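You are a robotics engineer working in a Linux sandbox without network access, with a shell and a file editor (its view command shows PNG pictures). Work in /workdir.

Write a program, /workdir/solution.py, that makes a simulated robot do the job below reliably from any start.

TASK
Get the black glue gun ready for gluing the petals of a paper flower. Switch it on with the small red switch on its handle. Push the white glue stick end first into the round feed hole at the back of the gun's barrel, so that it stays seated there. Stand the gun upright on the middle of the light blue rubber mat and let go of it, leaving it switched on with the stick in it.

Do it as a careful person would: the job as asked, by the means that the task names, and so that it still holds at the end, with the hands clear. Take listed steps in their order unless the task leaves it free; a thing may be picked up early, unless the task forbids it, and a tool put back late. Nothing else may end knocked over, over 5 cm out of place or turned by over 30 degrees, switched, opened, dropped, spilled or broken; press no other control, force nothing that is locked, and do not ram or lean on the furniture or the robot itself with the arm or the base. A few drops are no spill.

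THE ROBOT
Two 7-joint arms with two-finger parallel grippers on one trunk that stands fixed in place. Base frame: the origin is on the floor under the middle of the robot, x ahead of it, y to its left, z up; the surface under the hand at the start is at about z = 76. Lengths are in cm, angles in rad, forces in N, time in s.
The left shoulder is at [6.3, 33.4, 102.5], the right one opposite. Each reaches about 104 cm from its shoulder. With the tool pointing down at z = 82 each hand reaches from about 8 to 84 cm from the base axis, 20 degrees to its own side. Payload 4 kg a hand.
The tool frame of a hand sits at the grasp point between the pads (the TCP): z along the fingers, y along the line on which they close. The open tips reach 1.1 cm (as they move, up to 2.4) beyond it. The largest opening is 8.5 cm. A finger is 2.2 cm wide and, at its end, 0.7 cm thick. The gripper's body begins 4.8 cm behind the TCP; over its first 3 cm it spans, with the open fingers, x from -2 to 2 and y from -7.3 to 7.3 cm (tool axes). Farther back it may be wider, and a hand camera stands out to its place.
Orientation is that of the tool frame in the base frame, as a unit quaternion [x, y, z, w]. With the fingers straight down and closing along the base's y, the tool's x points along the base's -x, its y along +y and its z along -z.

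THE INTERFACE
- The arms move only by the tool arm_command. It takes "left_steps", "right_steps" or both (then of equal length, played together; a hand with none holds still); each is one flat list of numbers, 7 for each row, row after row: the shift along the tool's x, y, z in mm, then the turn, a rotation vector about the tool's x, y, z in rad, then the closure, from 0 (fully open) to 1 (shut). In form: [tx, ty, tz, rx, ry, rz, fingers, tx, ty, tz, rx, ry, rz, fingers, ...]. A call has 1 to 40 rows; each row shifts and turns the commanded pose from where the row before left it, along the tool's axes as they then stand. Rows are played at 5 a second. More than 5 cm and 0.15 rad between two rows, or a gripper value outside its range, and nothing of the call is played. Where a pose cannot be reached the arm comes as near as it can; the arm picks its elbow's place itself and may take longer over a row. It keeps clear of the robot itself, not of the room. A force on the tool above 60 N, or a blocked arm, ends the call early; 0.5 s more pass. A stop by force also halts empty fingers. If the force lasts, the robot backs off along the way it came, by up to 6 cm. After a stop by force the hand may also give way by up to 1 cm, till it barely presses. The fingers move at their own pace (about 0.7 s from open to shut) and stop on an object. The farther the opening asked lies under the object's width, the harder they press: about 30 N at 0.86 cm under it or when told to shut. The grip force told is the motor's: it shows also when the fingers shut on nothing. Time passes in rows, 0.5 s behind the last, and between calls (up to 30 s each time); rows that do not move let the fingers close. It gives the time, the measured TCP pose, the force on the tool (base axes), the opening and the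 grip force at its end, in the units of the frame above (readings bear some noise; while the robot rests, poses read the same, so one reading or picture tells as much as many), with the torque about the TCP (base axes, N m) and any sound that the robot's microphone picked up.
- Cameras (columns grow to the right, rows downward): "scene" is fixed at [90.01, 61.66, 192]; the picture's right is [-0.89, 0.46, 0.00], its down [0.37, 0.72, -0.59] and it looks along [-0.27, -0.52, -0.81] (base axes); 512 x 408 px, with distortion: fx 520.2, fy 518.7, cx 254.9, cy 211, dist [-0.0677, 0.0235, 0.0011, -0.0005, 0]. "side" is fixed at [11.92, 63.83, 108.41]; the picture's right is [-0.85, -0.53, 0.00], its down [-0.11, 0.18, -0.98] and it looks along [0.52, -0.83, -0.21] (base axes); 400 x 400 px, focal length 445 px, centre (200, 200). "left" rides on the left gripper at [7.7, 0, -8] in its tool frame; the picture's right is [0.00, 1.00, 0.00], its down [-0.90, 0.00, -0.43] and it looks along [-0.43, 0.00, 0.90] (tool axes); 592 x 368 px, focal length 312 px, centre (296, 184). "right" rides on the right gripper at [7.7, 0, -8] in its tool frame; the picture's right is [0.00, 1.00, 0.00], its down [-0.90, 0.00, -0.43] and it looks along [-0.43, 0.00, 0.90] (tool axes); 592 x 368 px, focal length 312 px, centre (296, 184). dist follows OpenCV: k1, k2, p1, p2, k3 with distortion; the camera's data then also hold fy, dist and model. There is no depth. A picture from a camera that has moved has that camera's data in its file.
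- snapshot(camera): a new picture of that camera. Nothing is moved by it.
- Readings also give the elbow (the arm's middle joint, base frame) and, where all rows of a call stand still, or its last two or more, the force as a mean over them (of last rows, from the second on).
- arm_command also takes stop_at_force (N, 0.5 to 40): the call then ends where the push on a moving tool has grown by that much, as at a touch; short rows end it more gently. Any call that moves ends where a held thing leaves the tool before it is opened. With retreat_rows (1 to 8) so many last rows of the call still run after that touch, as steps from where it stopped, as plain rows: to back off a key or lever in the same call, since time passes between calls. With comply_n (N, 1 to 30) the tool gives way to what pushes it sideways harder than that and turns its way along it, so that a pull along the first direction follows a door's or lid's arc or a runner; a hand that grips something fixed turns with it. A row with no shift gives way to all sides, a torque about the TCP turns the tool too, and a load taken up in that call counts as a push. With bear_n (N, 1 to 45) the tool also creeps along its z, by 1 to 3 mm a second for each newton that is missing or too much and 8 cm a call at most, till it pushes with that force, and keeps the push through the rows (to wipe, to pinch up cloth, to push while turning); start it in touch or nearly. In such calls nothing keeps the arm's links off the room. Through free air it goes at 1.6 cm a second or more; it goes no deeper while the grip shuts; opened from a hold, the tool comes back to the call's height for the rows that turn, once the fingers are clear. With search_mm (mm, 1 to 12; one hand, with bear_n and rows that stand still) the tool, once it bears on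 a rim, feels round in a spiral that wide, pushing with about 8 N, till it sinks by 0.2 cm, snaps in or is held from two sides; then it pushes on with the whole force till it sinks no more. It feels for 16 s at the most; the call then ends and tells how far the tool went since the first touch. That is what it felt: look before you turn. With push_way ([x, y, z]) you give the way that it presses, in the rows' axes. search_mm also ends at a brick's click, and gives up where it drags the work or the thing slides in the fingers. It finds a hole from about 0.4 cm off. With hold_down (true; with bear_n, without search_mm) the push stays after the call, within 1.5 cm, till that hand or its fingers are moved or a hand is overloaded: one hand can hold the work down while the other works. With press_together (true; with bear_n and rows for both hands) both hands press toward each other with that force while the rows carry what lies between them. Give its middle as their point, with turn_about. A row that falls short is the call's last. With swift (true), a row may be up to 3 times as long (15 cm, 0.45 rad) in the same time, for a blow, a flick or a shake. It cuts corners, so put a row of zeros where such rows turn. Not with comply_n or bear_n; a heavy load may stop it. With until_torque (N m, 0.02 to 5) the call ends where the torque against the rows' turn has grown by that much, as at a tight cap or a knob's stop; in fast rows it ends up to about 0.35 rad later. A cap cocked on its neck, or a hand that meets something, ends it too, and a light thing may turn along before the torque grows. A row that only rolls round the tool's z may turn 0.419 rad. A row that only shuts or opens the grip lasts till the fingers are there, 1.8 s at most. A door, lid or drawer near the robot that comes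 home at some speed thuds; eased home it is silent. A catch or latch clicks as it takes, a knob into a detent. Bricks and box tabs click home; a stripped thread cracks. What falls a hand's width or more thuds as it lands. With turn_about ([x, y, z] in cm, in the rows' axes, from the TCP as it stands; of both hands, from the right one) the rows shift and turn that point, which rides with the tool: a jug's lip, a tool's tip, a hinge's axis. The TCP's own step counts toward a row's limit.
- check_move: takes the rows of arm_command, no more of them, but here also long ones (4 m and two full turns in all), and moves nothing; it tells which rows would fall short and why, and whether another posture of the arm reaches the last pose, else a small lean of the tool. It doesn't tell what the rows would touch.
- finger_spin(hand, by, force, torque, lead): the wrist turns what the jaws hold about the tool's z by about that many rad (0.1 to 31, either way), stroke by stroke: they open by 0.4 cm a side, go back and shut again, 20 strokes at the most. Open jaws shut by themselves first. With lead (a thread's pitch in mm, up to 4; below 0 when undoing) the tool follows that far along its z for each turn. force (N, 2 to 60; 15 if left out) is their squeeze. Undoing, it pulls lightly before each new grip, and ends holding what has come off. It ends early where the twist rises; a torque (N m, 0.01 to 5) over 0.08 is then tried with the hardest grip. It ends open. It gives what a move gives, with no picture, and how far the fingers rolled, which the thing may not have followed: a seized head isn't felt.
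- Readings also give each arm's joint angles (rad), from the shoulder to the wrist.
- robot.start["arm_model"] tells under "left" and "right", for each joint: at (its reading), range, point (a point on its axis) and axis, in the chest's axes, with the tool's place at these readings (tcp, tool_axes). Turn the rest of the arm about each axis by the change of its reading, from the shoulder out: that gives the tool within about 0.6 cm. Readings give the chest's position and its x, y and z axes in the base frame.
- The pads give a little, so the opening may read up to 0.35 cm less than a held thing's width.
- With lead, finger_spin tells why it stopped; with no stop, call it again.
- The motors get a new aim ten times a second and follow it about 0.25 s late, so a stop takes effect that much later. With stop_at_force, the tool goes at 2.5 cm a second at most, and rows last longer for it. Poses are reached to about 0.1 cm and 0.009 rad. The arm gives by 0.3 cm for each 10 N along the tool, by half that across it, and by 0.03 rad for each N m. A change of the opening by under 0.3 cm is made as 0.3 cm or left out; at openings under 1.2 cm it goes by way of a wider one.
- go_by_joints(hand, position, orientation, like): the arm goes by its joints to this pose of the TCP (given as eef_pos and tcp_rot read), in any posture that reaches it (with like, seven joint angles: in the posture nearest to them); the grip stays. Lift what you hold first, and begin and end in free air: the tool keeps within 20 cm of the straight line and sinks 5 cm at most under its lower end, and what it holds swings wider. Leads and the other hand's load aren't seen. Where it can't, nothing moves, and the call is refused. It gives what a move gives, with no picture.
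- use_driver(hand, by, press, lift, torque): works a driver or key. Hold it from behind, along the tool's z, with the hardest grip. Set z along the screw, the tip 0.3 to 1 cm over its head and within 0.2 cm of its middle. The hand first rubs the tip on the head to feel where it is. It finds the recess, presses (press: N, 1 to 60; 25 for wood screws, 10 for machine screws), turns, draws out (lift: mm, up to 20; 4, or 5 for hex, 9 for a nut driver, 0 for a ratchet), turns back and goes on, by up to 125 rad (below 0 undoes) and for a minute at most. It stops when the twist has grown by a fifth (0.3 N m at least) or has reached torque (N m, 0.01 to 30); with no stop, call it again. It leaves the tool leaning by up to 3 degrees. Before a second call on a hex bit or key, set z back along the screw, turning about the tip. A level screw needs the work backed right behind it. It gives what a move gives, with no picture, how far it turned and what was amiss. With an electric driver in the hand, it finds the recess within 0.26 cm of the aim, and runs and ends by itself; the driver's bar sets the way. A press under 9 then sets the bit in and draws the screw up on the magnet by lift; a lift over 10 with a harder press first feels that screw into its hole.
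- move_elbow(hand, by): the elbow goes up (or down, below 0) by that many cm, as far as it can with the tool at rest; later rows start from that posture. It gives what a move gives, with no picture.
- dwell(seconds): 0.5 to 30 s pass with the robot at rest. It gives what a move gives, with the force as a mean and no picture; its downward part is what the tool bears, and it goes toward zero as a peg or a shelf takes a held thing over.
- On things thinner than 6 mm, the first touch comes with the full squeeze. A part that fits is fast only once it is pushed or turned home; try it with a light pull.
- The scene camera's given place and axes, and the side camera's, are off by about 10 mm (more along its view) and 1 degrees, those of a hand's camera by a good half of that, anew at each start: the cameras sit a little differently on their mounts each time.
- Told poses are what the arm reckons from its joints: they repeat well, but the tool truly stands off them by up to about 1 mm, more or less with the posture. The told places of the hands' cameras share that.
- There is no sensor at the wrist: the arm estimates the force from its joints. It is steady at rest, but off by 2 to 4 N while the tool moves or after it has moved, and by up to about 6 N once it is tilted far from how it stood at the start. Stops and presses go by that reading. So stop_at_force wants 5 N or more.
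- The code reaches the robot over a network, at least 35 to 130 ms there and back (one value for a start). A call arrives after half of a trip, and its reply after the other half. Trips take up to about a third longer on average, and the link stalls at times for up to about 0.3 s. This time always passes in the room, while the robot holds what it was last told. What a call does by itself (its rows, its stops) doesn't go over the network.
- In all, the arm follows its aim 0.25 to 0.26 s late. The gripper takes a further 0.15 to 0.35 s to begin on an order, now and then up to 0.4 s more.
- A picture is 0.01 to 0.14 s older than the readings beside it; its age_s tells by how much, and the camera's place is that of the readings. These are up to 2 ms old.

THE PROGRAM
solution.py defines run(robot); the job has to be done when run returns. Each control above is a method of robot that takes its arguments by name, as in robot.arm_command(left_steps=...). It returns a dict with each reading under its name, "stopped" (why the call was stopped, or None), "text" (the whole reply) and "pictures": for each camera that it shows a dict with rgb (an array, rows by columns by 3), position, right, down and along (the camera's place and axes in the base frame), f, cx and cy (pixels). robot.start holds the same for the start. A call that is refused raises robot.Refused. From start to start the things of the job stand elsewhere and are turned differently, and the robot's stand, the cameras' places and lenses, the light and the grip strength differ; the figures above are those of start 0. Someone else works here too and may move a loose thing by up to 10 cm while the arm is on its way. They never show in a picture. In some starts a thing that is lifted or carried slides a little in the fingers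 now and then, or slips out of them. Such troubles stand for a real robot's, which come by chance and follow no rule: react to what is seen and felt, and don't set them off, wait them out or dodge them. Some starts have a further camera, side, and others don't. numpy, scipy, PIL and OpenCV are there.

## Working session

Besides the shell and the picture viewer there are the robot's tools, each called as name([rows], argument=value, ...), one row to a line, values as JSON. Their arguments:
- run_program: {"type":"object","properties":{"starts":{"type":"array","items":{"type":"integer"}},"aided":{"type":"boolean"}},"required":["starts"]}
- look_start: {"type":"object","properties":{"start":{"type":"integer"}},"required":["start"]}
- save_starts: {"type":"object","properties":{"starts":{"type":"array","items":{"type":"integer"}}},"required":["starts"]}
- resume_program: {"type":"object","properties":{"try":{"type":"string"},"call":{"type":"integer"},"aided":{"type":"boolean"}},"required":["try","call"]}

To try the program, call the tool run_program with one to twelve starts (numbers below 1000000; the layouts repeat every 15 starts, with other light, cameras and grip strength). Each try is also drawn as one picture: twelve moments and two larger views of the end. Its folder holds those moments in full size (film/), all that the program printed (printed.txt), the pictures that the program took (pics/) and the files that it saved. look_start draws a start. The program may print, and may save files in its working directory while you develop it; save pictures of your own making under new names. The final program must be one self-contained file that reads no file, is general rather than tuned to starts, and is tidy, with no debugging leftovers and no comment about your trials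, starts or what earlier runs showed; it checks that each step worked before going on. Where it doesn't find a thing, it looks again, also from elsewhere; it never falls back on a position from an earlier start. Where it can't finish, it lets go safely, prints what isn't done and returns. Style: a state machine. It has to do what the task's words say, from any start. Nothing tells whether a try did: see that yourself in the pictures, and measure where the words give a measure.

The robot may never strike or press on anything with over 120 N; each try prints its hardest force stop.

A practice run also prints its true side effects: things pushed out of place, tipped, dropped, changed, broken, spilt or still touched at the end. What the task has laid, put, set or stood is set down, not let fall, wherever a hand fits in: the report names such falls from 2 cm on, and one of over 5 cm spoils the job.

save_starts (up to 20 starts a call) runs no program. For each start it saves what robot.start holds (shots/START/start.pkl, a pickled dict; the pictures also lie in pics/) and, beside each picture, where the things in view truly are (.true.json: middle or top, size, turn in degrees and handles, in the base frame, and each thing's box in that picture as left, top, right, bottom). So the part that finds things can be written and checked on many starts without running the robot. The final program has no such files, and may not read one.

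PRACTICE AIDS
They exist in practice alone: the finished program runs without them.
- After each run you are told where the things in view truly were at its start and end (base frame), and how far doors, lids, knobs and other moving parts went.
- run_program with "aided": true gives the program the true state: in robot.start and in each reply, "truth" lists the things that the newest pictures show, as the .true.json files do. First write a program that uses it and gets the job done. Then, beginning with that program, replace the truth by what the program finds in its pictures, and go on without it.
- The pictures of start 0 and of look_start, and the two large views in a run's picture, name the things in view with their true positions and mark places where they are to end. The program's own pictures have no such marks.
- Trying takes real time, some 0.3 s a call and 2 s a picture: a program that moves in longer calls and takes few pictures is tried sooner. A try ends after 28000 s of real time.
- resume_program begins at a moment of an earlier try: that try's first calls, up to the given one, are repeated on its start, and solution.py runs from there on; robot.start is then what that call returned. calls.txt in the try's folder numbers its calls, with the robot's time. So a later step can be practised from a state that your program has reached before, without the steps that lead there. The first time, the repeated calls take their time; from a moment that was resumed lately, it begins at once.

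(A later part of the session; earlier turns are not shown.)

```bash
cd /workdir; ls; cat lib1.py
```

```text
cal.pkl
cal4.pkl
crop.py
data.py
ex1.py
ex2.py
ex3.py
ex4.py
ex5.py
ex6.py
ex7.py
ex8.py
ex9.py
kin.py
lg.sh
lib0.py
lib1.py
m.py
mont.py
pics
runs
shots
solution.py
start0
t1.py
t2.py
t3.py
t4.py
tools_show.py
v
vis0.py
vis1.py
vis2.py
vis3.py
import pickle
import numpy as np
import cv2
from scipy.optimize import least_squares
from scipy.spatial.transform import Rotation as Rot
UP=np.array([0,0,1.])
def unit(v):
    v=np.asarray(v,float); return v/np.linalg.norm(v)
def frame(z,y):
    z=unit(z); y=np.asarray(y,float); y=unit(y-z*(y@z)); return np.column_stack([np.cross(y,z),y,z])
def rot_about(a,t):
    c,s=np.cos(t),np.sin(t); x,y,z=a; C=1-c
    return np.array([[c+x*x*C,x*y*C-z*s,x*z*C+y*s],[y*x*C+z*s,c+y*y*C,y*z*C-x*s],[z*x*C-y*s,z*y*C+x*s,c+z*z*C]])
def rotvec(R): return cv2.Rodrigues(np.ascontiguousarray(R))[0].ravel()
def rotmat(v): return cv2.Rodrigues(np.asarray(v,float))[0]
CAM=np.array([7.7,0,-8.]); CAL=unit([-0.43,0,0.903])
def between(a,b,step=4.,turn=0.13):
    rv=rotvec(a[1].T@b[1]); n=max(1,int(np.ceil(max(np.linalg.norm(b[0]-a[0])/step,np.linalg.norm(rv)/turn))))
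    return [(a[0]+(b[0]-a[0])*k/n,a[1]@rotmat(rv*k/n)) for k in range(1,n+1)]
class Kin:
    def __init__(s,start,h):
        m=start['arm_model'][h]; s.o=np.array(start['chest position']); s.at=np.array(m['at']); s.rg=np.array(m['range']); s.h=h
        s.pt=np.array(m['point'])+s.o; s.ax=np.array([unit(a) for a in m['axis']]); s.tcp=np.array(m['tcp'])+s.o
        s.R0=Rot.from_matrix(np.array(m['tool_axes']).T).as_matrix()
    def fk(s,q):
        R=np.eye(3); t=np.zeros(3); P=np.empty((7,3));A=np.empty((7,3))
        for i in range(7):
            P[i]=R@s.pt[i]+t; A[i]=R@s.ax[i]
            R=R@rot_about(s.ax[i],q[i]-s.at[i]); t=P[i]-R@s.pt[i]
        return R@s.tcp+t,R@s.R0,P,A
    def ik(s,pose,q0,it=40,margin=0.1):
        q=np.array(q0,float); lo,hi=s.rg[:,0]+margin,s.rg[:,1]-margin; lo[3]=0.3
        for k in range(it):
            p1,R1,P,A=s.fk(q)
            e=np.r_[(pose[0]-p1)/30,rotvec(pose[1]@R1.T)]
            if np.linalg.norm(e)<3e-3: return q
            J=np.vstack([np.cross(A,p1-P).T/30,A.T])
            dq=J.T@np.linalg.solve(J@J.T+0.003*np.eye(6),e)
            dq*=min(1,0.4/np.abs(dq).max())
            q=np.clip(q+dq,lo,hi)
        return None
    def strain(s,q):
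        room=np.minimum(q-s.rg[:,0],s.rg[:,1]-q); P=s.fk(q)[2]
        side=1 if s.h=='left' else -1
        return (np.maximum(0,0.6-room)**2).sum()*4+max(0,0.8-q[3])**2*4+max(0,0.3-abs(q[5]))+max(0,120-P[3,2])/30+max(0,20-side*P[3,1])/20
    def follow(s,q,path):
        worst=s.strain(q); a=s.fk(q)[:2]
        for b in path:
            for pose in between(a,b,6,0.25):
                q1=s.ik(pose,q,10)
                if q1 is None or np.abs(q1-q).max()>0.7: return None
                q=q1; worst=max(worst,s.strain(q))
            a=b
        return worst,q
    def reaches(s,pose):
        return np.linalg.norm(pose[0]-31*pose[1][:,2]-s.pt[1])<72.8
    def plan(s,path,q_now):
        """best posture to start the path in: (cost, joints or None if it can be flown from here)"""
        if not all(s.reaches(p) for p in path): return None
        best=None; r=s.follow(np.array(q_now),path)
        if r is not None: best=(r[0],None)
        if best is not None and best[0]<0.5: return best
        for j5,j6 in ((0,1.3),(2.2,-1.3),(-2.2,-1.3)):
            for j7 in (2.,0.,-2.):
                q=np.array([0,0.6,-0.8,1.4,j5,j6,j7]); q=s.ik(path[0],q)
                r=None if q is None else s.follow(q,path[1:])
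                if r is not None:
                    c=r[0]+0.4+0.04*np.abs(q-q_now).sum()
                    if best is None or c<best[0]: best=(c,q)
        return best
class Gun:
    def __init__(s,o,phi):
        s.o=np.array(o,float); s.phi=phi; s.R=rot_about(UP,phi)
    def at(s,u,l,w): return s.o+s.R@[u,l,w]
    def grasp(s,u,w,el,roll,depth=0.5):
        z=s.R@[np.cos(np.radians(el)),0,-np.sin(np.radians(el))]
        return s.at(u,0,w)-depth*z,frame(z,roll*s.R[:,1])
def back(pose,d): return pose[0]-d*pose[1][:,2],pose[1]
def up(pose,d): return pose[0]+d*UP,pose[1]
def above(pose,z): return np.r_[pose[0][:2],max(z,pose[0][2])],pose[1]
class Bot:
    def __init__(s,robot):
        s.r=robot; s.cl={'left':0.,'right':0.}; s.truth={}; s.last=robot.start; s.note(robot.start); s.shots=[]
        s.kin={h:Kin(robot.start,h) for h in s.cl}; s.home={h:s.pose(h) for h in s.cl}
    def note(s,rep):
        if 'left_eef_pos' in rep: s.last=rep
        for t in rep.get('truth') or []: s.truth[t['name']]=t
        return rep
    def pose(s,h): return np.array(s.last[h+'_eef_pos'],float), Rot.from_quat(s.last[h+'_tcp_rot']).as_matrix()
    def q(s,h): return np.array(s.last[h+'_joint angles'])
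    def report(s,h,tag,rep,goal=None):
        p,R=s.pose(h); e='' if goal is None else 'err %s %.3f'%(np.round(p-goal[0],2),np.linalg.norm(rotvec(R.T@goal[1])))
        extra=[l for l in rep['text'].split('\n') if not l.startswith(('clock','left_','right_','chest','left joints','right joints'))]
        print('%.1f'%rep['clock'],h,tag,p,e,'F',rep[h+'_ft_force'],'gap',rep[h+'_finger_gap'],rep[h+'_grip_force'],rep['stopped'] or '',*extra)
    def move(s,h,path,gap=None,step=4.,turn=0.13,tag='move',still=0,**k):
        if gap is not None: s.cl[h]=float(np.clip(1-gap/8.5,0,1))
        a=s.pose(h); rows=[]
        for b in path:
            for c in between(a,b,step,turn):
                rows.append([*(10*a[1].T@(c[0]-a[0])),*rotvec(a[1].T@c[1]),s.cl[h]]); a=c
        rows+=[[0]*6+[s.cl[h]]]*still
        for i in range(0,len(rows),40):
            rep=s.note(s.r.arm_command(**{h+'_steps':[float(x) for r in rows[i:i+40] for x in r]},**k))
            if rep['stopped']: break
        s.report(h,tag,rep,a); return rep
    def grip(s,h,gap):
        s.cl[h]=float(np.clip(1-gap/8.5,0,1))
        rep=s.note(s.r.arm_command(**{h+'_steps':[0]*6+[s.cl[h]]})); s.report(h,'grip',rep); return rep
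    def enter(s,h,path):
        """get to path[0] in a posture from which the whole path can be flown"""
        pl=s.kin[h].plan(path,s.q(h))
        if pl is None: raise RuntimeError('no plan')
        if pl[1] is None: return s.move(h,path[:1],tag='enter')
        rep=s.note(s.r.go_by_joints(hand=h,position=[float(x) for x in path[0][0]],orientation=[float(x) for x in Rot.from_matrix(path[0][1]).as_quat()],like=[float(x) for x in pl[1]]))
        s.report(h,'joints',rep,path[0]); print('   ',np.round(pl[1],2),s.q(h),round(pl[0],2))
    def snap(s,c):
        rep=s.note(s.r.snapshot(camera=c))
        s.shots.append((c,rep['pictures'][c],rep.get('truth'),{k:v for k,v in s.last.items() if k not in('pictures','truth')}))
        return rep['pictures'][c]
    def gun(s):
        g=s.truth['glue gun']; print('   gun',g['centre'],g['yaw'],g['tilt'],g['foot_top_z'],'switch',s.truth.get('glue gun switch',{}).get('now'),'stand',s.truth.get('wire stand',{}).get('now'),'stick',s.truth['hot glue stick'],'seat',s.truth["glue gun's feed hole"]['top'])
        return Gun([*g['centre'][:2],76.],np.radians(g['yaw']+90))
```

```bash
cd /workdir; cat vis1.py vis2.py
```

```text
import cv2
import numpy as np
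from scipy.optimize import least_squares
from scipy.spatial.transform import Rotation

UP = np.array([0.0, 0.0, 1.0])
TABLE = 76.0

def unit(v):
    v = np.asarray(v, float)
    return v / np.linalg.norm(v, axis=-1, keepdims=True)
def rotmat(v): return cv2.Rodrigues(np.asarray(v, float))[0]
def rotvec(R): return cv2.Rodrigues(np.ascontiguousarray(R))[0].ravel()

CLOTH = np.array([58.0, 66.0, 72.0])

class View:
    """A hand camera's picture with its place in the room."""
    def __init__(self, picture, mount=np.zeros(6), gain=np.ones(3)):
        self.raw = picture["rgb"].astype(np.float32)
        self.f = picture["f"]
        self.centre = np.array([picture["cx"], picture["cy"]]) - 0.5
        axes = np.column_stack([picture["right"], picture["down"], picture["along"]])
        self.told = np.array(picture["position"], float), Rotation.from_matrix(axes).as_matrix()
        self.mounted(mount)
        self.balance(gain)
    def balance(self, gain):
        self.rgb = self.raw * np.float32(gain)
    def mounted(self, mount):
        p, R = self.told
        self.p, self.R = p + R @ mount[:3], R @ rotmat(mount[3:6])
        return self
    def project(self, points):
        q = (np.asarray(points, float) - self.p) @ self.R
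        return self.f * q[..., :2] / np.maximum(q[..., 2:], 1e-3) + self.centre
    def ray(self, pixels):
        xy = (np.asarray(pixels, float) - self.centre) / self.f
        return unit(np.concatenate([xy, np.ones_like(xy[..., :1])], -1) @ self.R.T)
    def on_plane(self, pixels, point, normal=UP):
        d = self.ray(pixels)
        return self.p + d * (((point - self.p) @ normal) / (d @ normal))[..., None]
    def shows(self, points):
        """Which points lie in the picture and clear of the fingers."""
        x, y = np.moveaxis(self.project(points), -1, 0)
        return (x > 2) & (x < 589) & (y > 2) & (y < 365) & ((y < 222) | (np.abs(x - 296) < 85))
    def sample(self, image, points):
        uv = self.project(points).astype(np.float32)
        return cv2.remap(image, uv[..., 0], uv[..., 1], cv2.INTER_LINEAR, borderMode=cv2.BORDER_REPLICATE)

def table_grid(centre, half, cell, z):
    steps = np.arange(-half, half, cell)
    x, y = np.meshgrid(centre[0] + steps, centre[1] + steps)
    return np.stack([x, y, np.full_like(x, z)], -1)

def cloth_pattern(view, grid, cell):
    flat = view.sample(np.log(view.raw.mean(2) + 8), grid)
    fine = cv2.GaussianBlur(flat, (0, 0), 0.12 / cell) - cv2.GaussianBlur(flat, (0, 0), 0.8 / cell)
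    steep = unit(view.p - grid)[..., 2] > 0.45
    return np.tanh(fine / 0.08), (view.shows(grid) & steep).astype(np.uint8)

def pattern_shifts(first, second, reach, size=16):
    """Rows of (row, column, shift in x, shift in y) where the two flattened pictures match."""
    (a, seen_a), (b, seen_b) = first, second
    shared = cv2.erode(seen_a & seen_b, np.ones((2 * size + 9,) * 2, np.uint8))
    edge, found = size + reach, []
    for i in range(edge, len(a) - edge, size):
        for j in range(edge, len(a) - edge, size):
            if not shared[i, j]:
                continue
            fit = cv2.matchTemplate(b[i - edge:i + edge + 1, j - edge:j + edge + 1],
                                    a[i - size:i + size + 1, j - size:j + size + 1], cv2.TM_CCOEFF_NORMED)
            _, best, _, (x, y) = cv2.minMaxLoc(fit)
            if best < 0.75 or min(x, y) == 0 or max(x, y) == 2 * reach:
                continue
            w = fit[y - 1:y + 2, x - 1:x + 2]
            skew = (w[2, 2] + w[0, 0] - w[0, 2] - w[2, 0]) / 4
            bend = -np.array([[w[1, 0] - 2 * w[1, 1] + w[1, 2], skew], [skew, w[0, 1] - 2 * w[1, 1] + w[2, 1]]])
            low, high = np.linalg.eigvalsh(bend)
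            if low > max(0.2 * high, 0):
                peak = np.linalg.solve(bend, [(w[1, 2] - w[1, 0]) / 2, (w[2, 1] - w[0, 1]) / 2])
                found.append([i, j, x - reach + peak[0], y - reach + peak[1]])
    return np.array(found)

def calibrate(views, centre, cell=0.125):
    x = np.zeros(6)
    for reach in (20, 5, 3):
        grid = table_grid(centre, 25, cell, TABLE)
        patterns = [cloth_pattern(v.mounted(x), grid, cell) for v in views]
        pairs = []
        for i in range(len(views)):
            for j in range(i):
                m = pattern_shifts(patterns[i], patterns[j], reach)
                if len(m) > 2:
                    at = grid[m[:, 0].astype(int), m[:, 1].astype(int)]
                    moved = at + cell * np.c_[m[:, 2:], np.zeros(len(m))]
                    pairs.append((views[i], views[j], views[i].project(at), views[j].project(moved)))
        def misfit(x):
            for v in views:
                v.mounted(x)
            pixels = [(b.project(a.on_plane(pa, TABLE * UP)) - pb).ravel() for a, b, pa, pb in pairs]
            return np.concatenate(pixels + [x[:3], x[3:6] * 50])
        for scale in (5, 1.5, 0.5):
            x = least_squares(misfit, x, loss="cauchy", f_scale=scale, x_scale=[1, 1, 1, .02, .02, .02]).x
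    r = misfit(x)
    return x, len(r) // 2, np.median(np.abs(r))
def cloth_gain(views, centre):
    grid = table_grid(centre, 14, 0.5, TABLE)
    colours = np.concatenate([v.sample(v.raw, grid)[v.shows(grid)] for v in views])
    return CLOTH / np.median(colours, axis=0)
from vis1 import *
def spin(axis, angle): return rotmat(np.asarray(axis, float) * angle)

ACROSS = np.array([0.0, 1.0, 0.0])
BORE = np.array([np.cos(np.radians(43.5)), 0.0, -np.sin(np.radians(43.5))])
MOUTH = np.array([0.45, 0.0, 10.7])
HANDLE = np.array([np.cos(np.radians(30)), 0.0, np.sin(np.radians(30))])
ROCKER = np.array([-4.05, 1.65, 3.7])

def circle(centre, axis, radius, count=12):
    t = np.linspace(0, 2 * np.pi, count, endpoint=False)[:, None]
    return centre + radius * (np.cos(t) * ACROSS + np.sin(t) * np.cross(axis, ACROSS))

def slab(corners, sides, count=5):
    """Points on the two faces of a four-cornered plate; corners are (forward, up)."""
    a, b, c, d = np.array(corners, float)
    flat = np.linspace(np.linspace(a, b, count), np.linspace(d, c, count), count).reshape(-1, 2)
    return np.concatenate([np.insert(flat, 1, side, axis=1) for side in sides])

PARTS = {
    "ring": circle(MOUTH, BORE, 0.72, 24),
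    "nozzle": np.concatenate([circle(MOUTH + k * BORE, BORE, r, 8) for k, r in ((13.2, .55), (13.7, .48), (14.2, .36), (14.7, .2))]),
    "rocker": slab([(-4.5, 2.9), (-3.15, 3.7), (-3.6, 4.5), (-4.95, 3.7)], (1.55, 1.8), 3),
    "trigger": slab([(-0.4, 1.2), (0.05, 0.85), (3.5, 4.35), (1.4, 5.3)], (-0.4, 0.4), 7),
    "window": slab([(1.9, 8.5), (2.7, 8.3), (4.9, 7.9), (4.0, 6.6)], (-0.5, 0.5), 3),
}
SPREAD = {"ring": 0.04, "nozzle": 0.06, "rocker": 0.07, "trigger": 0.15, "window": 0.4}
BODY = np.concatenate([
    np.linspace([-6.5, 0, 2.4, 1.5], [1.6, 0, 6.6, 1.5], 10),
    np.linspace([0.9, 0, 8.9, 1.5], [7.3, 0, 3.4, 1.5], 9),
    np.linspace([2.0, 0, 10.2, 1.5], [7.8, 0, 4.0, 1.5], 9),
    np.linspace([8.3, 0, 3.2, 1.45], [9.2, 0, 2.4, 1.15], 3)])

def in_sight(name, points, eye):
    """Which points of a part an eye sees; both are in the gun's frame and broadcast together."""
    way = unit(eye - points)
    if name == "ring":
        facing = -way @ BORE
        return (facing > 0.25) & ((way * (points - MOUTH)).sum(-1) < 0.5 * facing - 0.12)
    if name == "window":
        return np.abs(way[..., 1]) > 0.35
    offset = BODY[:, :3] - points[..., None, :]
    along = np.maximum((offset * way[..., None, :]).sum(-1), 0)
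    return ((offset ** 2).sum(-1) - along ** 2 > BODY[:, 3] ** 2).all(-1)

class Gun:
    def __init__(self, p, R):
        self.p, self.R = np.array(p, float), R
    @classmethod
    def standing(cls, x, y, heading, z=TABLE):
        return cls([x, y, z], spin(UP, heading))
    @property
    def heading(self): return np.arctan2(self.R[1, 0], self.R[0, 0])
    def at(self, point): return self.p + np.asarray(point, float) @ self.R.T
    def local(self, point): return (point - self.p) @ self.R
    def shifted(self, x):
        middle = 5 * UP
        R = self.R @ rotmat(x[3:])
        return Gun(self.at(middle + x[:3]) - R @ middle, R)

def warm_mask(view):
    r, g, b = np.moveaxis(cv2.GaussianBlur(view.rgb, (0, 0), 0.6), -1, 0)
    return (r - g > np.maximum(16, 0.22 * r)) & (g - b < 0.45 * (r - b)) & (b - g < 0.2 * (r - g))

def hull_centre(pixels):
    hull = cv2.convexHull(np.float32(pixels))
    m = cv2.moments(hull)
    if m["m00"] < 1:
        return np.mean(pixels, axis=0), m["m00"]
    return np.array([m["m10"], m["m01"]]) / m["m00"], m["m00"]

def gun_scores(views, places, turns):
    """How well each guessed pose explains the red and orange spots in the views."""
    score = np.zeros(len(places))
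    for view in views:
        warm = warm_mask(view)
        gap = cv2.distanceTransform(np.uint8(~warm), cv2.DIST_L2, 3)
        vivid = np.float32(warm | (view.rgb.max(2) > 150))
        eye = np.einsum("ni,nij->nj", view.p - places, turns)
        for name, points in PARTS.items():
            centre = points.mean(0)
            spot = places + turns @ centre
            miss = view.sample(gap, spot[:, None])[:, 0] * np.linalg.norm(spot - view.p, axis=1) / view.f
            score += (in_sight(name, centre, eye) & view.shows(spot)) * (np.exp(-(miss / 0.8) ** 2) - 0.4)
        body = places[:, None] + BODY[[0, 2, 4, 6, 16, 18], :3] @ turns.transpose(0, 2, 1)
        score -= 0.5 * (view.sample(vivid, body) * view.shows(body)).sum(1)
    return score

def gun_guesses(views):
    turns = np.array([spin(UP, a) for a in np.radians(np.arange(0, 360, 6))])
    places = []
    for view in views:
        _, _, stats, centres = cv2.connectedComponentsWithStats(np.uint8(warm_mask(view)))
        centres = centres[(stats[:, 4] > 3) & (stats[:, 4] < 900)]
        for anchor in (MOUTH, PARTS["nozzle"].mean(0), PARTS["trigger"].mean(0)):
            for spot in view.on_plane(centres, (TABLE + anchor[2]) * UP):
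                if np.linalg.norm(spot - view.p) < 80 and (spot - view.p) @ view.R[:, 2] > 0:
                    places.append(spot - turns @ anchor)
    if not places:
        return []
    turns, places = np.tile(turns, (len(places), 1, 1)), np.concatenate(places)
    score = np.concatenate([gun_scores(views, places[i:i + 20000], turns[i:i + 20000]) for i in range(0, len(places), 20000)])
    best = []
    for i in np.argsort(-score)[:200]:
        if all(np.abs(g.at(BODY[:, :3]) - Gun(places[i], turns[i]).at(BODY[:, :3])).max() > 3 for g in best):
            best.append(Gun(places[i], turns[i]))
    return best[:4]

def sightings(view, gun, gate):
    """For each part that should show: (name, its point on the gun, the pixel where it is seen or None, share in sight)."""
    eye, expected = gun.local(view.p), {}
    for name, points in PARTS.items():
        seen = in_sight(name, points, eye)
        if seen.sum() > 2 and view.shows(gun.at(points[seen])).all():
            expected[name] = points[seen]
    if not expected:
        return []
    warm = np.argwhere(warm_mask(view))[:, ::-1]
    scale = view.f / np.linalg.norm(eye - 5 * UP)
    warm = warm[np.linalg.norm(warm - view.project(gun.at(5 * UP)), axis=1) < 16 * scale]
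    gaps = np.array([np.linalg.norm(warm[:, None] - view.project(gun.at(p)), axis=-1).min(1) for p in expected.values()])
    found = []
    for k, (name, points) in enumerate(expected.items()):
        mine = warm[(gaps.argmin(0) == k) & (gaps[k] < (gate + 0.3) * scale)]
        centre, area = hull_centre(view.project(gun.at(points)))
        point = gun.local(view.on_plane(centre, gun.at(points.mean(0)), view.R[:, 2]))
        found.append((name, point, hull_centre(mine)[0] if len(mine) > max(2, 0.15 * area) else None, len(points) / len(PARTS[name])))
    return found

def fit_gun(views, guess, stiffness, gates=(1.2, 0.7, 0.4, 0.3)):
    x = np.zeros(6)
    for gate in gates:
        every = [(v, *s) for v in views for s in sightings(v, guess.shifted(x), gate)]
        seen = [s for s in every if s[3] is not None]
        def misfit(x):
            gun, rows = guess.shifted(x), [x * stiffness]
            for view, name, point, pixel, share in seen:
                spread = SPREAD[name] / share * view.f / np.linalg.norm(gun.at(point) - view.p)
                rows.append((view.project(gun.at(point)) - pixel) / np.hypot(spread, 0.5))
            return np.concatenate(rows)
        x = least_squares(misfit, x, loss="soft_l1", x_scale=[1, 1, 1, .1, .1, .1]).x
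    errors = np.linalg.norm(misfit(x)[6:].reshape(-1, 2), axis=1)
    good = int((errors < 3).sum())
    return guess.shifted(x), good, sum(s[4] > 0.5 for s in every), seen, errors
STANDING = np.array([0.1, 0.1, 8, 150, 60, 0.5])
```

```bash
cd /workdir; cat vis3.py data.py; cat ex8.py
```

```text
from vis2 import *
import warnings
STICK_LENGTH, STICK_RADIUS = 10.0, 0.55
MAT_SIZE = (12.0, 10.0)

def table_map(views, grid):
    """The views flattened onto the grid and merged; cells that none of them shows are black."""
    layers = np.ma.array([v.sample(v.rgb, grid) for v in views],
                         mask=[np.repeat(~v.shows(grid)[..., None], 3, -1) for v in views])
    return np.ma.median(layers, axis=0).filled(0).astype(np.float32)

def disc(size):
    return cv2.getStructuringElement(cv2.MORPH_ELLIPSE, (int(size) | 1,) * 2)

def patches(mask, grid):
    """Middle, long direction, length, width and filled share of each patch in a mask."""
    cell = np.linalg.norm(grid[0, 1] - grid[0, 0])
    for outline in cv2.findContours(np.uint8(mask), cv2.RETR_EXTERNAL, cv2.CHAIN_APPROX_NONE)[0]:
        if len(outline) > 6 / cell:
            x, y = cv2.boxPoints(cv2.minAreaRect(outline)).T
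            corners = grid[0, 0] + np.outer(x, grid[0, 1] - grid[0, 0]) + np.outer(y, grid[1, 0] - grid[0, 0])
            short, long = sorted([corners[1] - corners[0], corners[3] - corners[0]], key=np.linalg.norm)
            length, width = np.linalg.norm(long), np.linalg.norm(short)
            yield corners.mean(0), unit(long), length + cell, width + cell, cv2.contourArea(outline) * cell ** 2 / max(length * width, 1e-3)

def find_stick(views, near, span):
    grid = table_grid(near, span, 0.1, TABLE + STICK_RADIUS)
    white = table_map(views, grid).min(2)
    for level in (150, 120, 180, 95, 210):
        for middle, way, length, width, filled in patches(white > level, grid):
            if abs(length - STICK_LENGTH) < 0.9 and 0.6 < width < 1.8 and filled > 0.65:
                return middle, way, length, width, level
    return None

def find_mat(views, near, span, cell=0.25):
    """Middle and long direction of the rectangle that best covers the light blue on the table."""
    grid = table_grid(near, span, cell, TABLE + 0.2)
    blue = np.zeros(grid.shape[:2], np.float32)
    for view in views:
        r, g, b = np.moveaxis(view.sample(view.rgb, grid), -1, 0)
        blue = np.maximum(blue, (g > 120) & (g > 1.05 * r) & (b > 1.1 * r) & view.shows(grid))
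    offsets = table_grid((0, 0), 10 + cell / 2, cell, 0) + [cell / 2, cell / 2, 0]
    best = 0.3, None
    for angle in np.radians(np.arange(0, 180, 2)):
        local = offsets @ spin(UP, angle)
        outside = (np.abs(local[..., :2]) - np.divide(MAT_SIZE, 2)).max(-1)
        template = np.clip(-outside / cell, -1, 1) * (outside < 1.5) * cell ** 2 / np.prod(MAT_SIZE)
        _, score, _, (j, i) = cv2.minMaxLoc(cv2.filter2D(blue, -1, template))
        if score > best[0]:
            best = score, (grid[i, j], spin(UP, angle)[:, 0], score, 0, 0)
    return best[1]

def edge_at(profile):
    """Index, to a fraction, at which a profile rises most steeply."""
    slope = np.gradient(cv2.GaussianBlur(np.float32(profile)[None], (0, 0), 1)[0])
    _, runs = cv2.connectedComponents(np.uint8(slope >= 0.5 * slope.max())[None])
    weight = (slope - 0.5 * slope.max()) * (runs[0] == runs[0, slope.argmax()])
    return weight @ np.arange(len(slope)) / max(weight.sum(), 1e-6)

def stick_middle(view, point, way):
    """Pixel of the stick's centre line abreast of a point near it, and the stick's width there."""
    side = unit(np.cross(way, view.p - point))
    across, along = np.arange(-1.1, 1.11, 0.04), np.linspace(-0.5, 0.5, 11)
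    strip = point + along[:, None, None] * way + across[:, None] * side
    profile = view.sample(view.rgb.min(2), strip).mean(0)
    half = len(across) // 2
    low, high = across[0] + 0.04 * edge_at(profile[:half]), across[-1] - 0.04 * edge_at(profile[:half:-1])
    return view.project(point + side * (low + high) / 2), high - low

def ring_pixel(view, gun, gate=0.7):
    warm = np.argwhere(warm_mask(view))[:, ::-1]
    centre = view.project(gun.at(MOUTH))
    scale = view.f / np.linalg.norm(gun.at(MOUTH) - view.p)
    for radius in (0.7 + gate, 1.0):
        mine = warm[np.linalg.norm(warm - centre, axis=1) < radius * scale]
        if len(mine) < 8:
            return None
        centre = hull_centre(mine)[0]
    return centre

def held_stick(view, hand, tip, way):
    """Tip and direction of the stick in a side view, taking it to lie in the plane between the fingers."""
    normal = hand[1][:, 1]
    steps = np.arange(-4.5, 4.5, 0.05)
    grid = tip - 1.5 * way + steps[:, None, None] * np.cross(way, normal) + steps[:, None] * way
    rgb = view.sample(view.rgb, grid)
    white = (rgb.min(2) > 95) & (rgb.min(2) > 0.72 * rgb.max(2)) & view.shows(grid)
    white = cv2.morphologyEx(np.uint8(white), cv2.MORPH_OPEN, disc(9))
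    found = [p for p in patches(white, grid) if 2.5 < p[2] < 9 and 0.6 < p[3] < 2 and abs(p[1] @ way) > 0.8]
    if not found:
        return None
    middle, axis, length, _, _ = min(found, key=lambda p: np.linalg.norm(p[0] - tip + 2.5 * way))
    axis *= np.sign(axis @ way)
    end = middle + axis * length / 2
    W=[stick_middle(view, end - d * axis, axis) for d in (1.1, min(length - 1, 4.5))]
    front, rear = (view.on_plane(w[0], tip, normal) for w in W)
    axis = unit(front - rear)
    line = front + np.arange(2.5, -0.3, -0.04)[None, :, None] * axis
    return front + (2.5 - 0.04 * edge_at(view.sample(view.rgb.min(2), line)[0])) * axis, axis, [w[1] for w in W]
import pickle,glob
from vis2 import *
cal=pickle.load(open('/workdir/cal.pkl','rb'))
def runs(pat='runs/01[12]*'):
    for f in sorted(glob.glob(pat+'/shots.pkl')):
        st=int(f.split('start')[1].split('/')[0]); S=pickle.load(open(f,'rb')); out=[]; T={}
        for s in S:
            for t in s[2] or []: T[t['name']]=t
            if s[0]=='scene': out.append((s[4]+'-scene',None,dict(T),s[3])); continue
            v=View(s[1],*cal[st,s[0]]); v.hand=s[0]; out.append((s[4],v,dict(T),s[3]))
        yield st,out
def true_gun(T):
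    g=T['glue gun']; return Gun.standing(*g['centre'][:2],np.radians(g['yaw']+90))
def err(g,t):
    return '%s %s'%(t.local(g.at(5*UP)).round(2)-5*UP,np.degrees(rotvec(t.R.T@g.R)).round(1))
def draw(v,g,half=13,size=300,extra=None):
    uv=v.project(g.at(5*UP)); h=half*v.f/np.linalg.norm(g.at(5*UP)-v.p); k=size/(2*h)
    M=np.array([[k,0,size/2-k*uv[0]],[0,k,size/2-k*uv[1]]])
    im=cv2.warpAffine(v.rgb,M,(size,size),flags=cv2.INTER_CUBIC); im=(255*(np.clip(im,0,255)/255)**0.7).astype(np.uint8)
    cs,_=cv2.findContours(cv2.warpAffine(np.uint8(warm_mask(v))*255,M,(size,size))//128,cv2.RETR_LIST,cv2.CHAIN_APPROX_NONE); cv2.drawContours(im,cs,-1,(255,255,0),1)
    for n,P in PARTS.items():
        for p in v.project(g.at(P[in_sight(n,P,g.local(v.p))])): cv2.circle(im,tuple((M@[*p,1]).round().astype(int)),1,(0,255,255),-1)
    return im
def sheet(ims,cols,f='v/m.png'):
    ims=list(ims)
    while len(ims)%cols: ims.append(ims[0]*0)
    cv2.imwrite(f,np.vstack([np.hstack(ims[i:i+cols]) for i in range(0,len(ims),cols)])[...,::-1])
def look_pose(aim,az,el,d,spin=0):
    az,el,spin=np.radians([az,el,spin]); o=np.array([np.cos(el)*np.cos(az),np.cos(el)*np.sin(az),np.sin(el)])
    R=frame(-o,[-np.sin(spin),np.cos(spin),0])@rot_about([0,1,0],np.arcsin(0.43))
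    return np.asarray(aim,float)+d*o-R@CAM,R
SURVEY=[(180,65,48,-10),(180,65,31,-10),(225,55,38,-25),(180,42,42,-20),(125,58,35,-35),(120,80,36,-65)]
def seg_dist(a,b,c,d):
    t=np.linspace(0,1,12)[:,None]; A=a+(b-a)*t; B=c+(d-c)*t
    return np.linalg.norm(A[:,None,:2]-B[None,:,:2],axis=-1).min()
def carry_path(g,W,grasp,dphi,lift):
    out=[]; n=max(3,int(abs(dphi)/0.3)+1)
    for k in range(n+1):
        t=k/n; gk=Gun(g.o+(W.o-g.o)*t+lift*UP,g.phi+dphi*t); out.append(gk.grasp(*grasp))
    return out
PARK={'left':[38,36,108.],'right':[38,-42,108.]}
LIFT=4.
def run(robot,b):
    def hover(h,pose,z):
        p,R=above(pose,z); k=b.kin[h]; d=unit(np.r_[(k.pt[1]-p+31*R[:,2])[:2],0])
        for i in range(20):
            if np.linalg.norm(p-31*R[:,2]-k.pt[1])<71: break
            p=p+d
        return p,R
    def park(h): b.move(h,[(np.array(PARK[h]),b.pose(h)[1])],tag='park')
    def snap(c,tag):
        b.snap(c); b.shots[-1]=b.shots[-1]+(tag,)
    def inhand(h,name):
        p,R=b.pose(h); t=b.truth[name]; print('   INHAND',name,np.round(R.T@(np.array(t['centre'])-p),2),'tilt',t['tilt'],'z',t['foot_top_z'],'stand',b.truth.get('wire stand',{}).get('now'))
    for h,aim,sg in (("left",[60,18,76],-1),("right",[60,-18,76],1)):
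        park('left' if h=='right' else 'right')
        for az,el,d,spin in SURVEY:
            b.enter(h,[look_pose(aim,sg*az,el,d,sg*spin)]); snap(h,'survey')
    park('right'); snap('scene','survey'); g=b.gun(); ey=np.array([0,1.,0])
    def carry(h,path):
        snap(h,'held'); inhand(h,'glue gun')
        for part in [path[:1]]+[list(x) for x in np.array_split(np.arange(1,len(path)),3)]:
            part=[path[i] if not isinstance(i,tuple) else i for i in part]
            r=b.move(h,part,step=2,turn=0.08,tag='carry'); snap(h,'carried'); inhand(h,'glue gun')
            if r['stopped']: print('SLIP GUN'); snap('scene','slip'); b.gun(); b.r.dwell(seconds=1); snap('scene','slip'); b.gun(); return False
        b.move(h,[up(path[-1],-LIFT)],step=0.5,stop_at_force=5,tag='down'); b.grip(h,3.8); b.grip(h,6.5)
        b.move(h,[back(b.pose(h),7),hover(h,back(b.pose(h),7),99)]); return True
    for attempt in range(4):
        c=np.array(b.truth['hot glue stick']['centre']); m=np.array(b.truth['silicone drip mat']['centre'])
        if attempt and abs(np.degrees(g.phi)%360-90)<15 and g.o[0]<66: break
        opts=[]
        for part in (1,0.55):
            dphi=((np.pi/2-g.phi+np.radians(150))%(2*np.pi)-np.radians(150))*part
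            cands=[]
            for x in range(40,68,2):
                for y in range(-22,6,2):
                    W=Gun([x,y,76],g.phi+dphi); A,B=W.at(-11,0,0),W.at(11,0,0)
                    if x<min(c[0],m[0])-18 or seg_dist(A,B,c-9*ey,c+5*ey)<11.5 or seg_dist(A,B,m,m)<11: continue
                    cands.append((abs(x-54)+0.7*abs(y-c[1]),W))
            W=min(cands,key=lambda k:k[0])[1]
            for h in ('right','left'):
                for u,w,els in ((-1.7,5.15,(70,60,50,40)),(5.9,5.7,(110,125,140))):
                    for el in els:
                        for roll in (1,-1):
                            gr=(u,w,el,roll); G=g.grasp(*gr); E=W.grasp(*gr)
                            path=[hover(h,back(G,7),99),back(G,7),G]+carry_path(g,W,gr,dphi,LIFT)+[E,back(E,7)]
                            pl=b.kin[h].plan(path,b.q(h))
                            if pl: opts.append((pl[0]+abs(el-(60 if u<0 else 125))/50+(h=='left')*0.5+(roll==1)*0.3,h,gr,path))
            if opts: break
        _,h,gr,path=min(opts,key=lambda o:o[0]); print('PLAN',h,gr,W.o,np.degrees(W.phi).round())
        park('left' if h=='right' else 'right')
        b.enter(h,path); snap(h,'over gun'); b.move(h,path[1:2],gap=6.5); snap(h,'before gun'); g2=b.gun()
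        if np.linalg.norm(g2.o-g.o)>0.5: print('GUN MOVED'); g=g2; b.move(h,path[:1]); continue
        b.move(h,path[2:3],step=2); b.grip(h,0)
        if not carry(h,path[3:-2]): return
        snap('scene','placed'); g=b.gun()
    if h=='left': park(h)
    h='right'; a=-1.45
    def study(tag,views):
        for az,el,d in views:
            b.enter(h,[look_pose(g.at(1,0,6),np.degrees(g.phi)+az,el,d)]); snap(h,tag)
    study('off',[(60,50,27),(125,50,27),(90,38,27)]); g=b.gun()
    G=g.grasp(-4.05+0.866*a,3.7+0.5*a,60,-1,1.2); path=[hover(h,back(G,8),99),back(G,8),G]
    b.enter(h,path); b.move(h,path[1:2],gap=5); snap(h,'before pinch'); b.move(h,[G],step=2); b.grip(h,3.0); b.grip(h,5); b.move(h,[path[1]]); snap(h,'after pinch'); b.move(h,[path[0]])
    study('on',[(125,50,27),(90,38,27)]); snap('scene','on'); g=b.gun()
    for attempt in range(3):
        st=b.truth['hot glue stick']; c=np.array(st['centre']); yaw=np.radians((st['yaw']+90)%180-90); d=np.array([-np.sin(yaw),np.cos(yaw),0]); tilt=np.radians(30)
        z=-UP*np.cos(tilt)+d*np.sin(tilt); R=frame(z,np.cross(z,d))
        G=(np.r_[(c-1.85*d)[:2],76.08]-R@[-1.1,0,2.4],R); path=[hover(h,back(G,8),99),back(G,8),G]
        b.enter(h,path); snap(h,'over stick'); b.move(h,path[1:2],gap=3.5); snap(h,'before stick'); g=b.gun()
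        if np.linalg.norm(c-b.truth['hot glue stick']['centre'])<0.3: break
        print('STICK MOVED'); b.move(h,path[:1])
    b.move(h,[up(G,0.6)],step=2); b.move(h,[G],step=0.3); b.grip(h,0); snap(h,'stick held'); inhand(h,'hot glue stick'); c=np.array(b.truth['hot glue stick']['centre'])
    p,R=b.pose(h); tip=R.T@(np.r_[c[:2],76.55]+5*d-p); ax=R.T@d
    el=np.radians(43.5); A=g.R@[np.cos(el),0,-np.sin(el)]; seat=np.array(b.truth["glue gun's feed hole"]['top'])
    Ri=frame(A,-g.R[:,1])@frame(ax,[0,1,0]).T
    def at(k): return seat-k*A-Ri@tip,Ri
    for P in (up(G,5),hover(h,G,97),at(10),at(5)):
        r=b.move(h,[P],step=3,tag='lift stick'); snap(h,'stick carried'); inhand(h,'hot glue stick')
        if r['stopped']: print('SLIP STICK'); snap('scene','slip'); b.gun(); return
    for az,el,spin in ((90,35,0),(85,45,-30)):
        P=look_pose(g.at(-0.5,0,11.5),np.degrees(g.phi)+az,el,28,spin); b.enter('left',[P]); snap('left','side'); snap('right','side')
    GL=g.grasp(5.9,5.7,130,-1); pathL=[above(back(GL,16),100),back(GL,8),GL]
    b.move('left',[(np.r_[b.pose('left')[0][0],pathL[0][0][1]+8,102],b.pose('left')[1])])
    b.enter('left',[(pathL[0][0]+[0,8,2],GL[1])]+pathL)
    b.move('left',pathL[:2],gap=6.5); snap('left','before hold'); b.move('left',[GL],step=2); b.grip('left',0); snap('right','holding'); g=b.gun(); seat=np.array(b.truth["glue gun's feed hole"]['top'])
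    b.move(h,[at(4)],step=2); snap(h,'aligned'); b.gun()
    r=b.move(h,[at(-0.6)],step=0.3,stop_at_force=10,tag='insert'); k=np.dot(at(0)[0]-b.pose(h)[0],A).round(2); print('   k',k); snap(h,'inserted')
    if k>1: print('RIM'); return
    b.grip(h,3.5); b.move(h,[up(b.pose(h),5)]); snap(h,'released'); b.gun(); park(h)
    snap('scene','mat'); m=b.truth['silicone drip mat']; hs=[(m['yaw']+k)%360 for k in (50.2,129.8,230.2,309.8)]
    M=Gun([*m['centre'][:2],76.2],np.radians(min(hs,key=lambda a:abs(a-85)))); gr=(5.9,5.7,130,-1)
    if not carry('left',carry_path(g,M,gr,(M.phi-g.phi+np.pi)%(2*np.pi)-np.pi,LIFT)): return
    h='left'; snap('scene','end'); g=b.gun(); study('end',[(70,55,30),(120,55,30)]); print('mat',b.truth['silicone drip mat'])
    print('DONE')
_run=run
def run(robot):
    import io,contextlib,traceback
    buf=io.StringIO(); b=Bot(robot)
    try:
        with contextlib.redirect_stdout(buf): _run(robot,b)
    except Exception: buf.write(traceback.format_exc())
    open('log.txt','w').write(buf.getvalue()); print(buf.getvalue().strip().split('\n')[-1][:100]); pickle.dump(b.shots,open('shots.pkl','wb'))
```

```bash
cd /workdir; cat ex9.py; ls runs | tail -40; cat lg.sh mont.py crop.py; ls runs/012*/ | head -40
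```

```text
def run(robot):
    out=[]
    last=robot.start; h='right'
    def pose(r): return np.array(r[h+'_eef_pos']),Rot.from_quat(r[h+'_tcp_rot']).as_matrix()
    ax=np.array([0.866,0,0.5]); n=np.array([0.5,0,-0.866]); ey=np.array([0,1.,0])
    p0,R0=pose(last)
    def rel(v,k=1,**kw): return robot.arm_command(right_steps=[*map(float,10*np.array(v)/k),0,0,0,1]*k,**kw)
    def where(r): d=R0.T@(pose(r)[0]-p0); return np.round([d@ax,d@ey,d@n],2)
    def goto(r,v):
        for i in range(2): r=rel(v-R0.T@(pose(r)[0]-p0),2)
        return r
    r=last
    for dl,dn in ((0,0),(0,.1),(0,-.1),(0,.2),(0,-.2),(.1,0),(-.1,0),(.2,0),(-.2,0),(0.25,0.25),(0,-0.4)):
        r=goto(r,dl*ey+dn*n)
        r=rel(2.2*ax,15,stop_at_force=5); w=where(r); s='off %s %s -> %s F %s %s'%(dl,dn,w,r[h+'_ft_force'],'STOP' if r['stopped'] else '')
        if w[0]<1.7:
            t=r['clock']; r=robot.arm_command(right_steps=[0,0,0,0,0,0,1]*3,bear_n=9,search_mm=4,push_way=[float(x) for x in ax])
            s+='\n    search %.1fs %s F %s %s %s'%(r['clock']-t,where(r),r[h+'_ft_force'],r['stopped'],[l for l in r['text'].split('\n') if not l.startswith(('clock','left_','right_','chest'))])
        r=rel(-where(r)[0]*ax,6)
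        T={t['name']:t for t in robot.snapshot(camera='right')['truth']}
        d=R0.T@(np.array(T['hot glue stick']['centre'])-pose(r)[0])
        s+='\n    inhand %s tilt %s seat %s'%(np.round([d@ax,d@ey,d@n],2),T['hot glue stick']['tilt'],T["glue gun's feed hole"]['top']); out.append(s)
    open('log.txt','w').write('\n'.join(out))
002_start4
003_start4
005_start4
006_start0
007_start0
008_start0
009_start11
009_start6
009_start8
009_start9
010_start6
010_start9
011_start6
011_start9
012_start1
012_start10
012_start12
012_start13
012_start14
012_start2
012_start20
012_start21
012_start3
012_start5
012_start7
012_start8
013_start2
sed "s/'name': 'hot glue stick', //; s/'size'.*10.0\],//; s/; the commanded pose.*//; s/'foot_top_z': //; s/'//g; s/  */ /g" $1/log.txt | cut -c1-${2:-170}
import sys
from PIL import Image, ImageDraw
out=sys.argv[1]; cols=int(sys.argv[2]); fs=sys.argv[3:]
ims=[Image.open(f).convert('RGB') for f in fs]
w=max(i.width for i in ims); h=max(i.height for i in ims)
W=Image.new('RGB',(w*cols,h*((len(ims)+cols-1)//cols)))
for k,(i,f) in enumerate(zip(ims,fs)):
    ImageDraw.Draw(i).text((3,3),f[-40:],fill=(255,255,0)); W.paste(i,((k%cols)*w,(k//cols)*h))
W.save(out)
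import sys
from PIL import Image
f,x0,y0,x1,y1,k,out=sys.argv[1],*map(int,sys.argv[2:7]),sys.argv[7]
Image.open(f).crop((x0,y0,x1,y1)).resize(((x1-x0)*k,(y1-y0)*k),Image.BICUBIC).point(lambda v:255*(v/255)**0.7).save(out)
runs/012_start1/:
calls.txt
film
film.png
log.txt
pics
printed.txt
shots.pkl
solution.py

runs/012_start10/:
calls.txt
film
film.png
log.txt
pics
printed.txt
shots.pkl
solution.py

runs/012_start12/:
calls.txt
film
film.png
log.txt
pics
printed.txt
shots.pkl
solution.py

runs/012_start13/:
calls.txt
film
film.png
log.txt
pics
printed.txt
shots.pkl
solution.py
```

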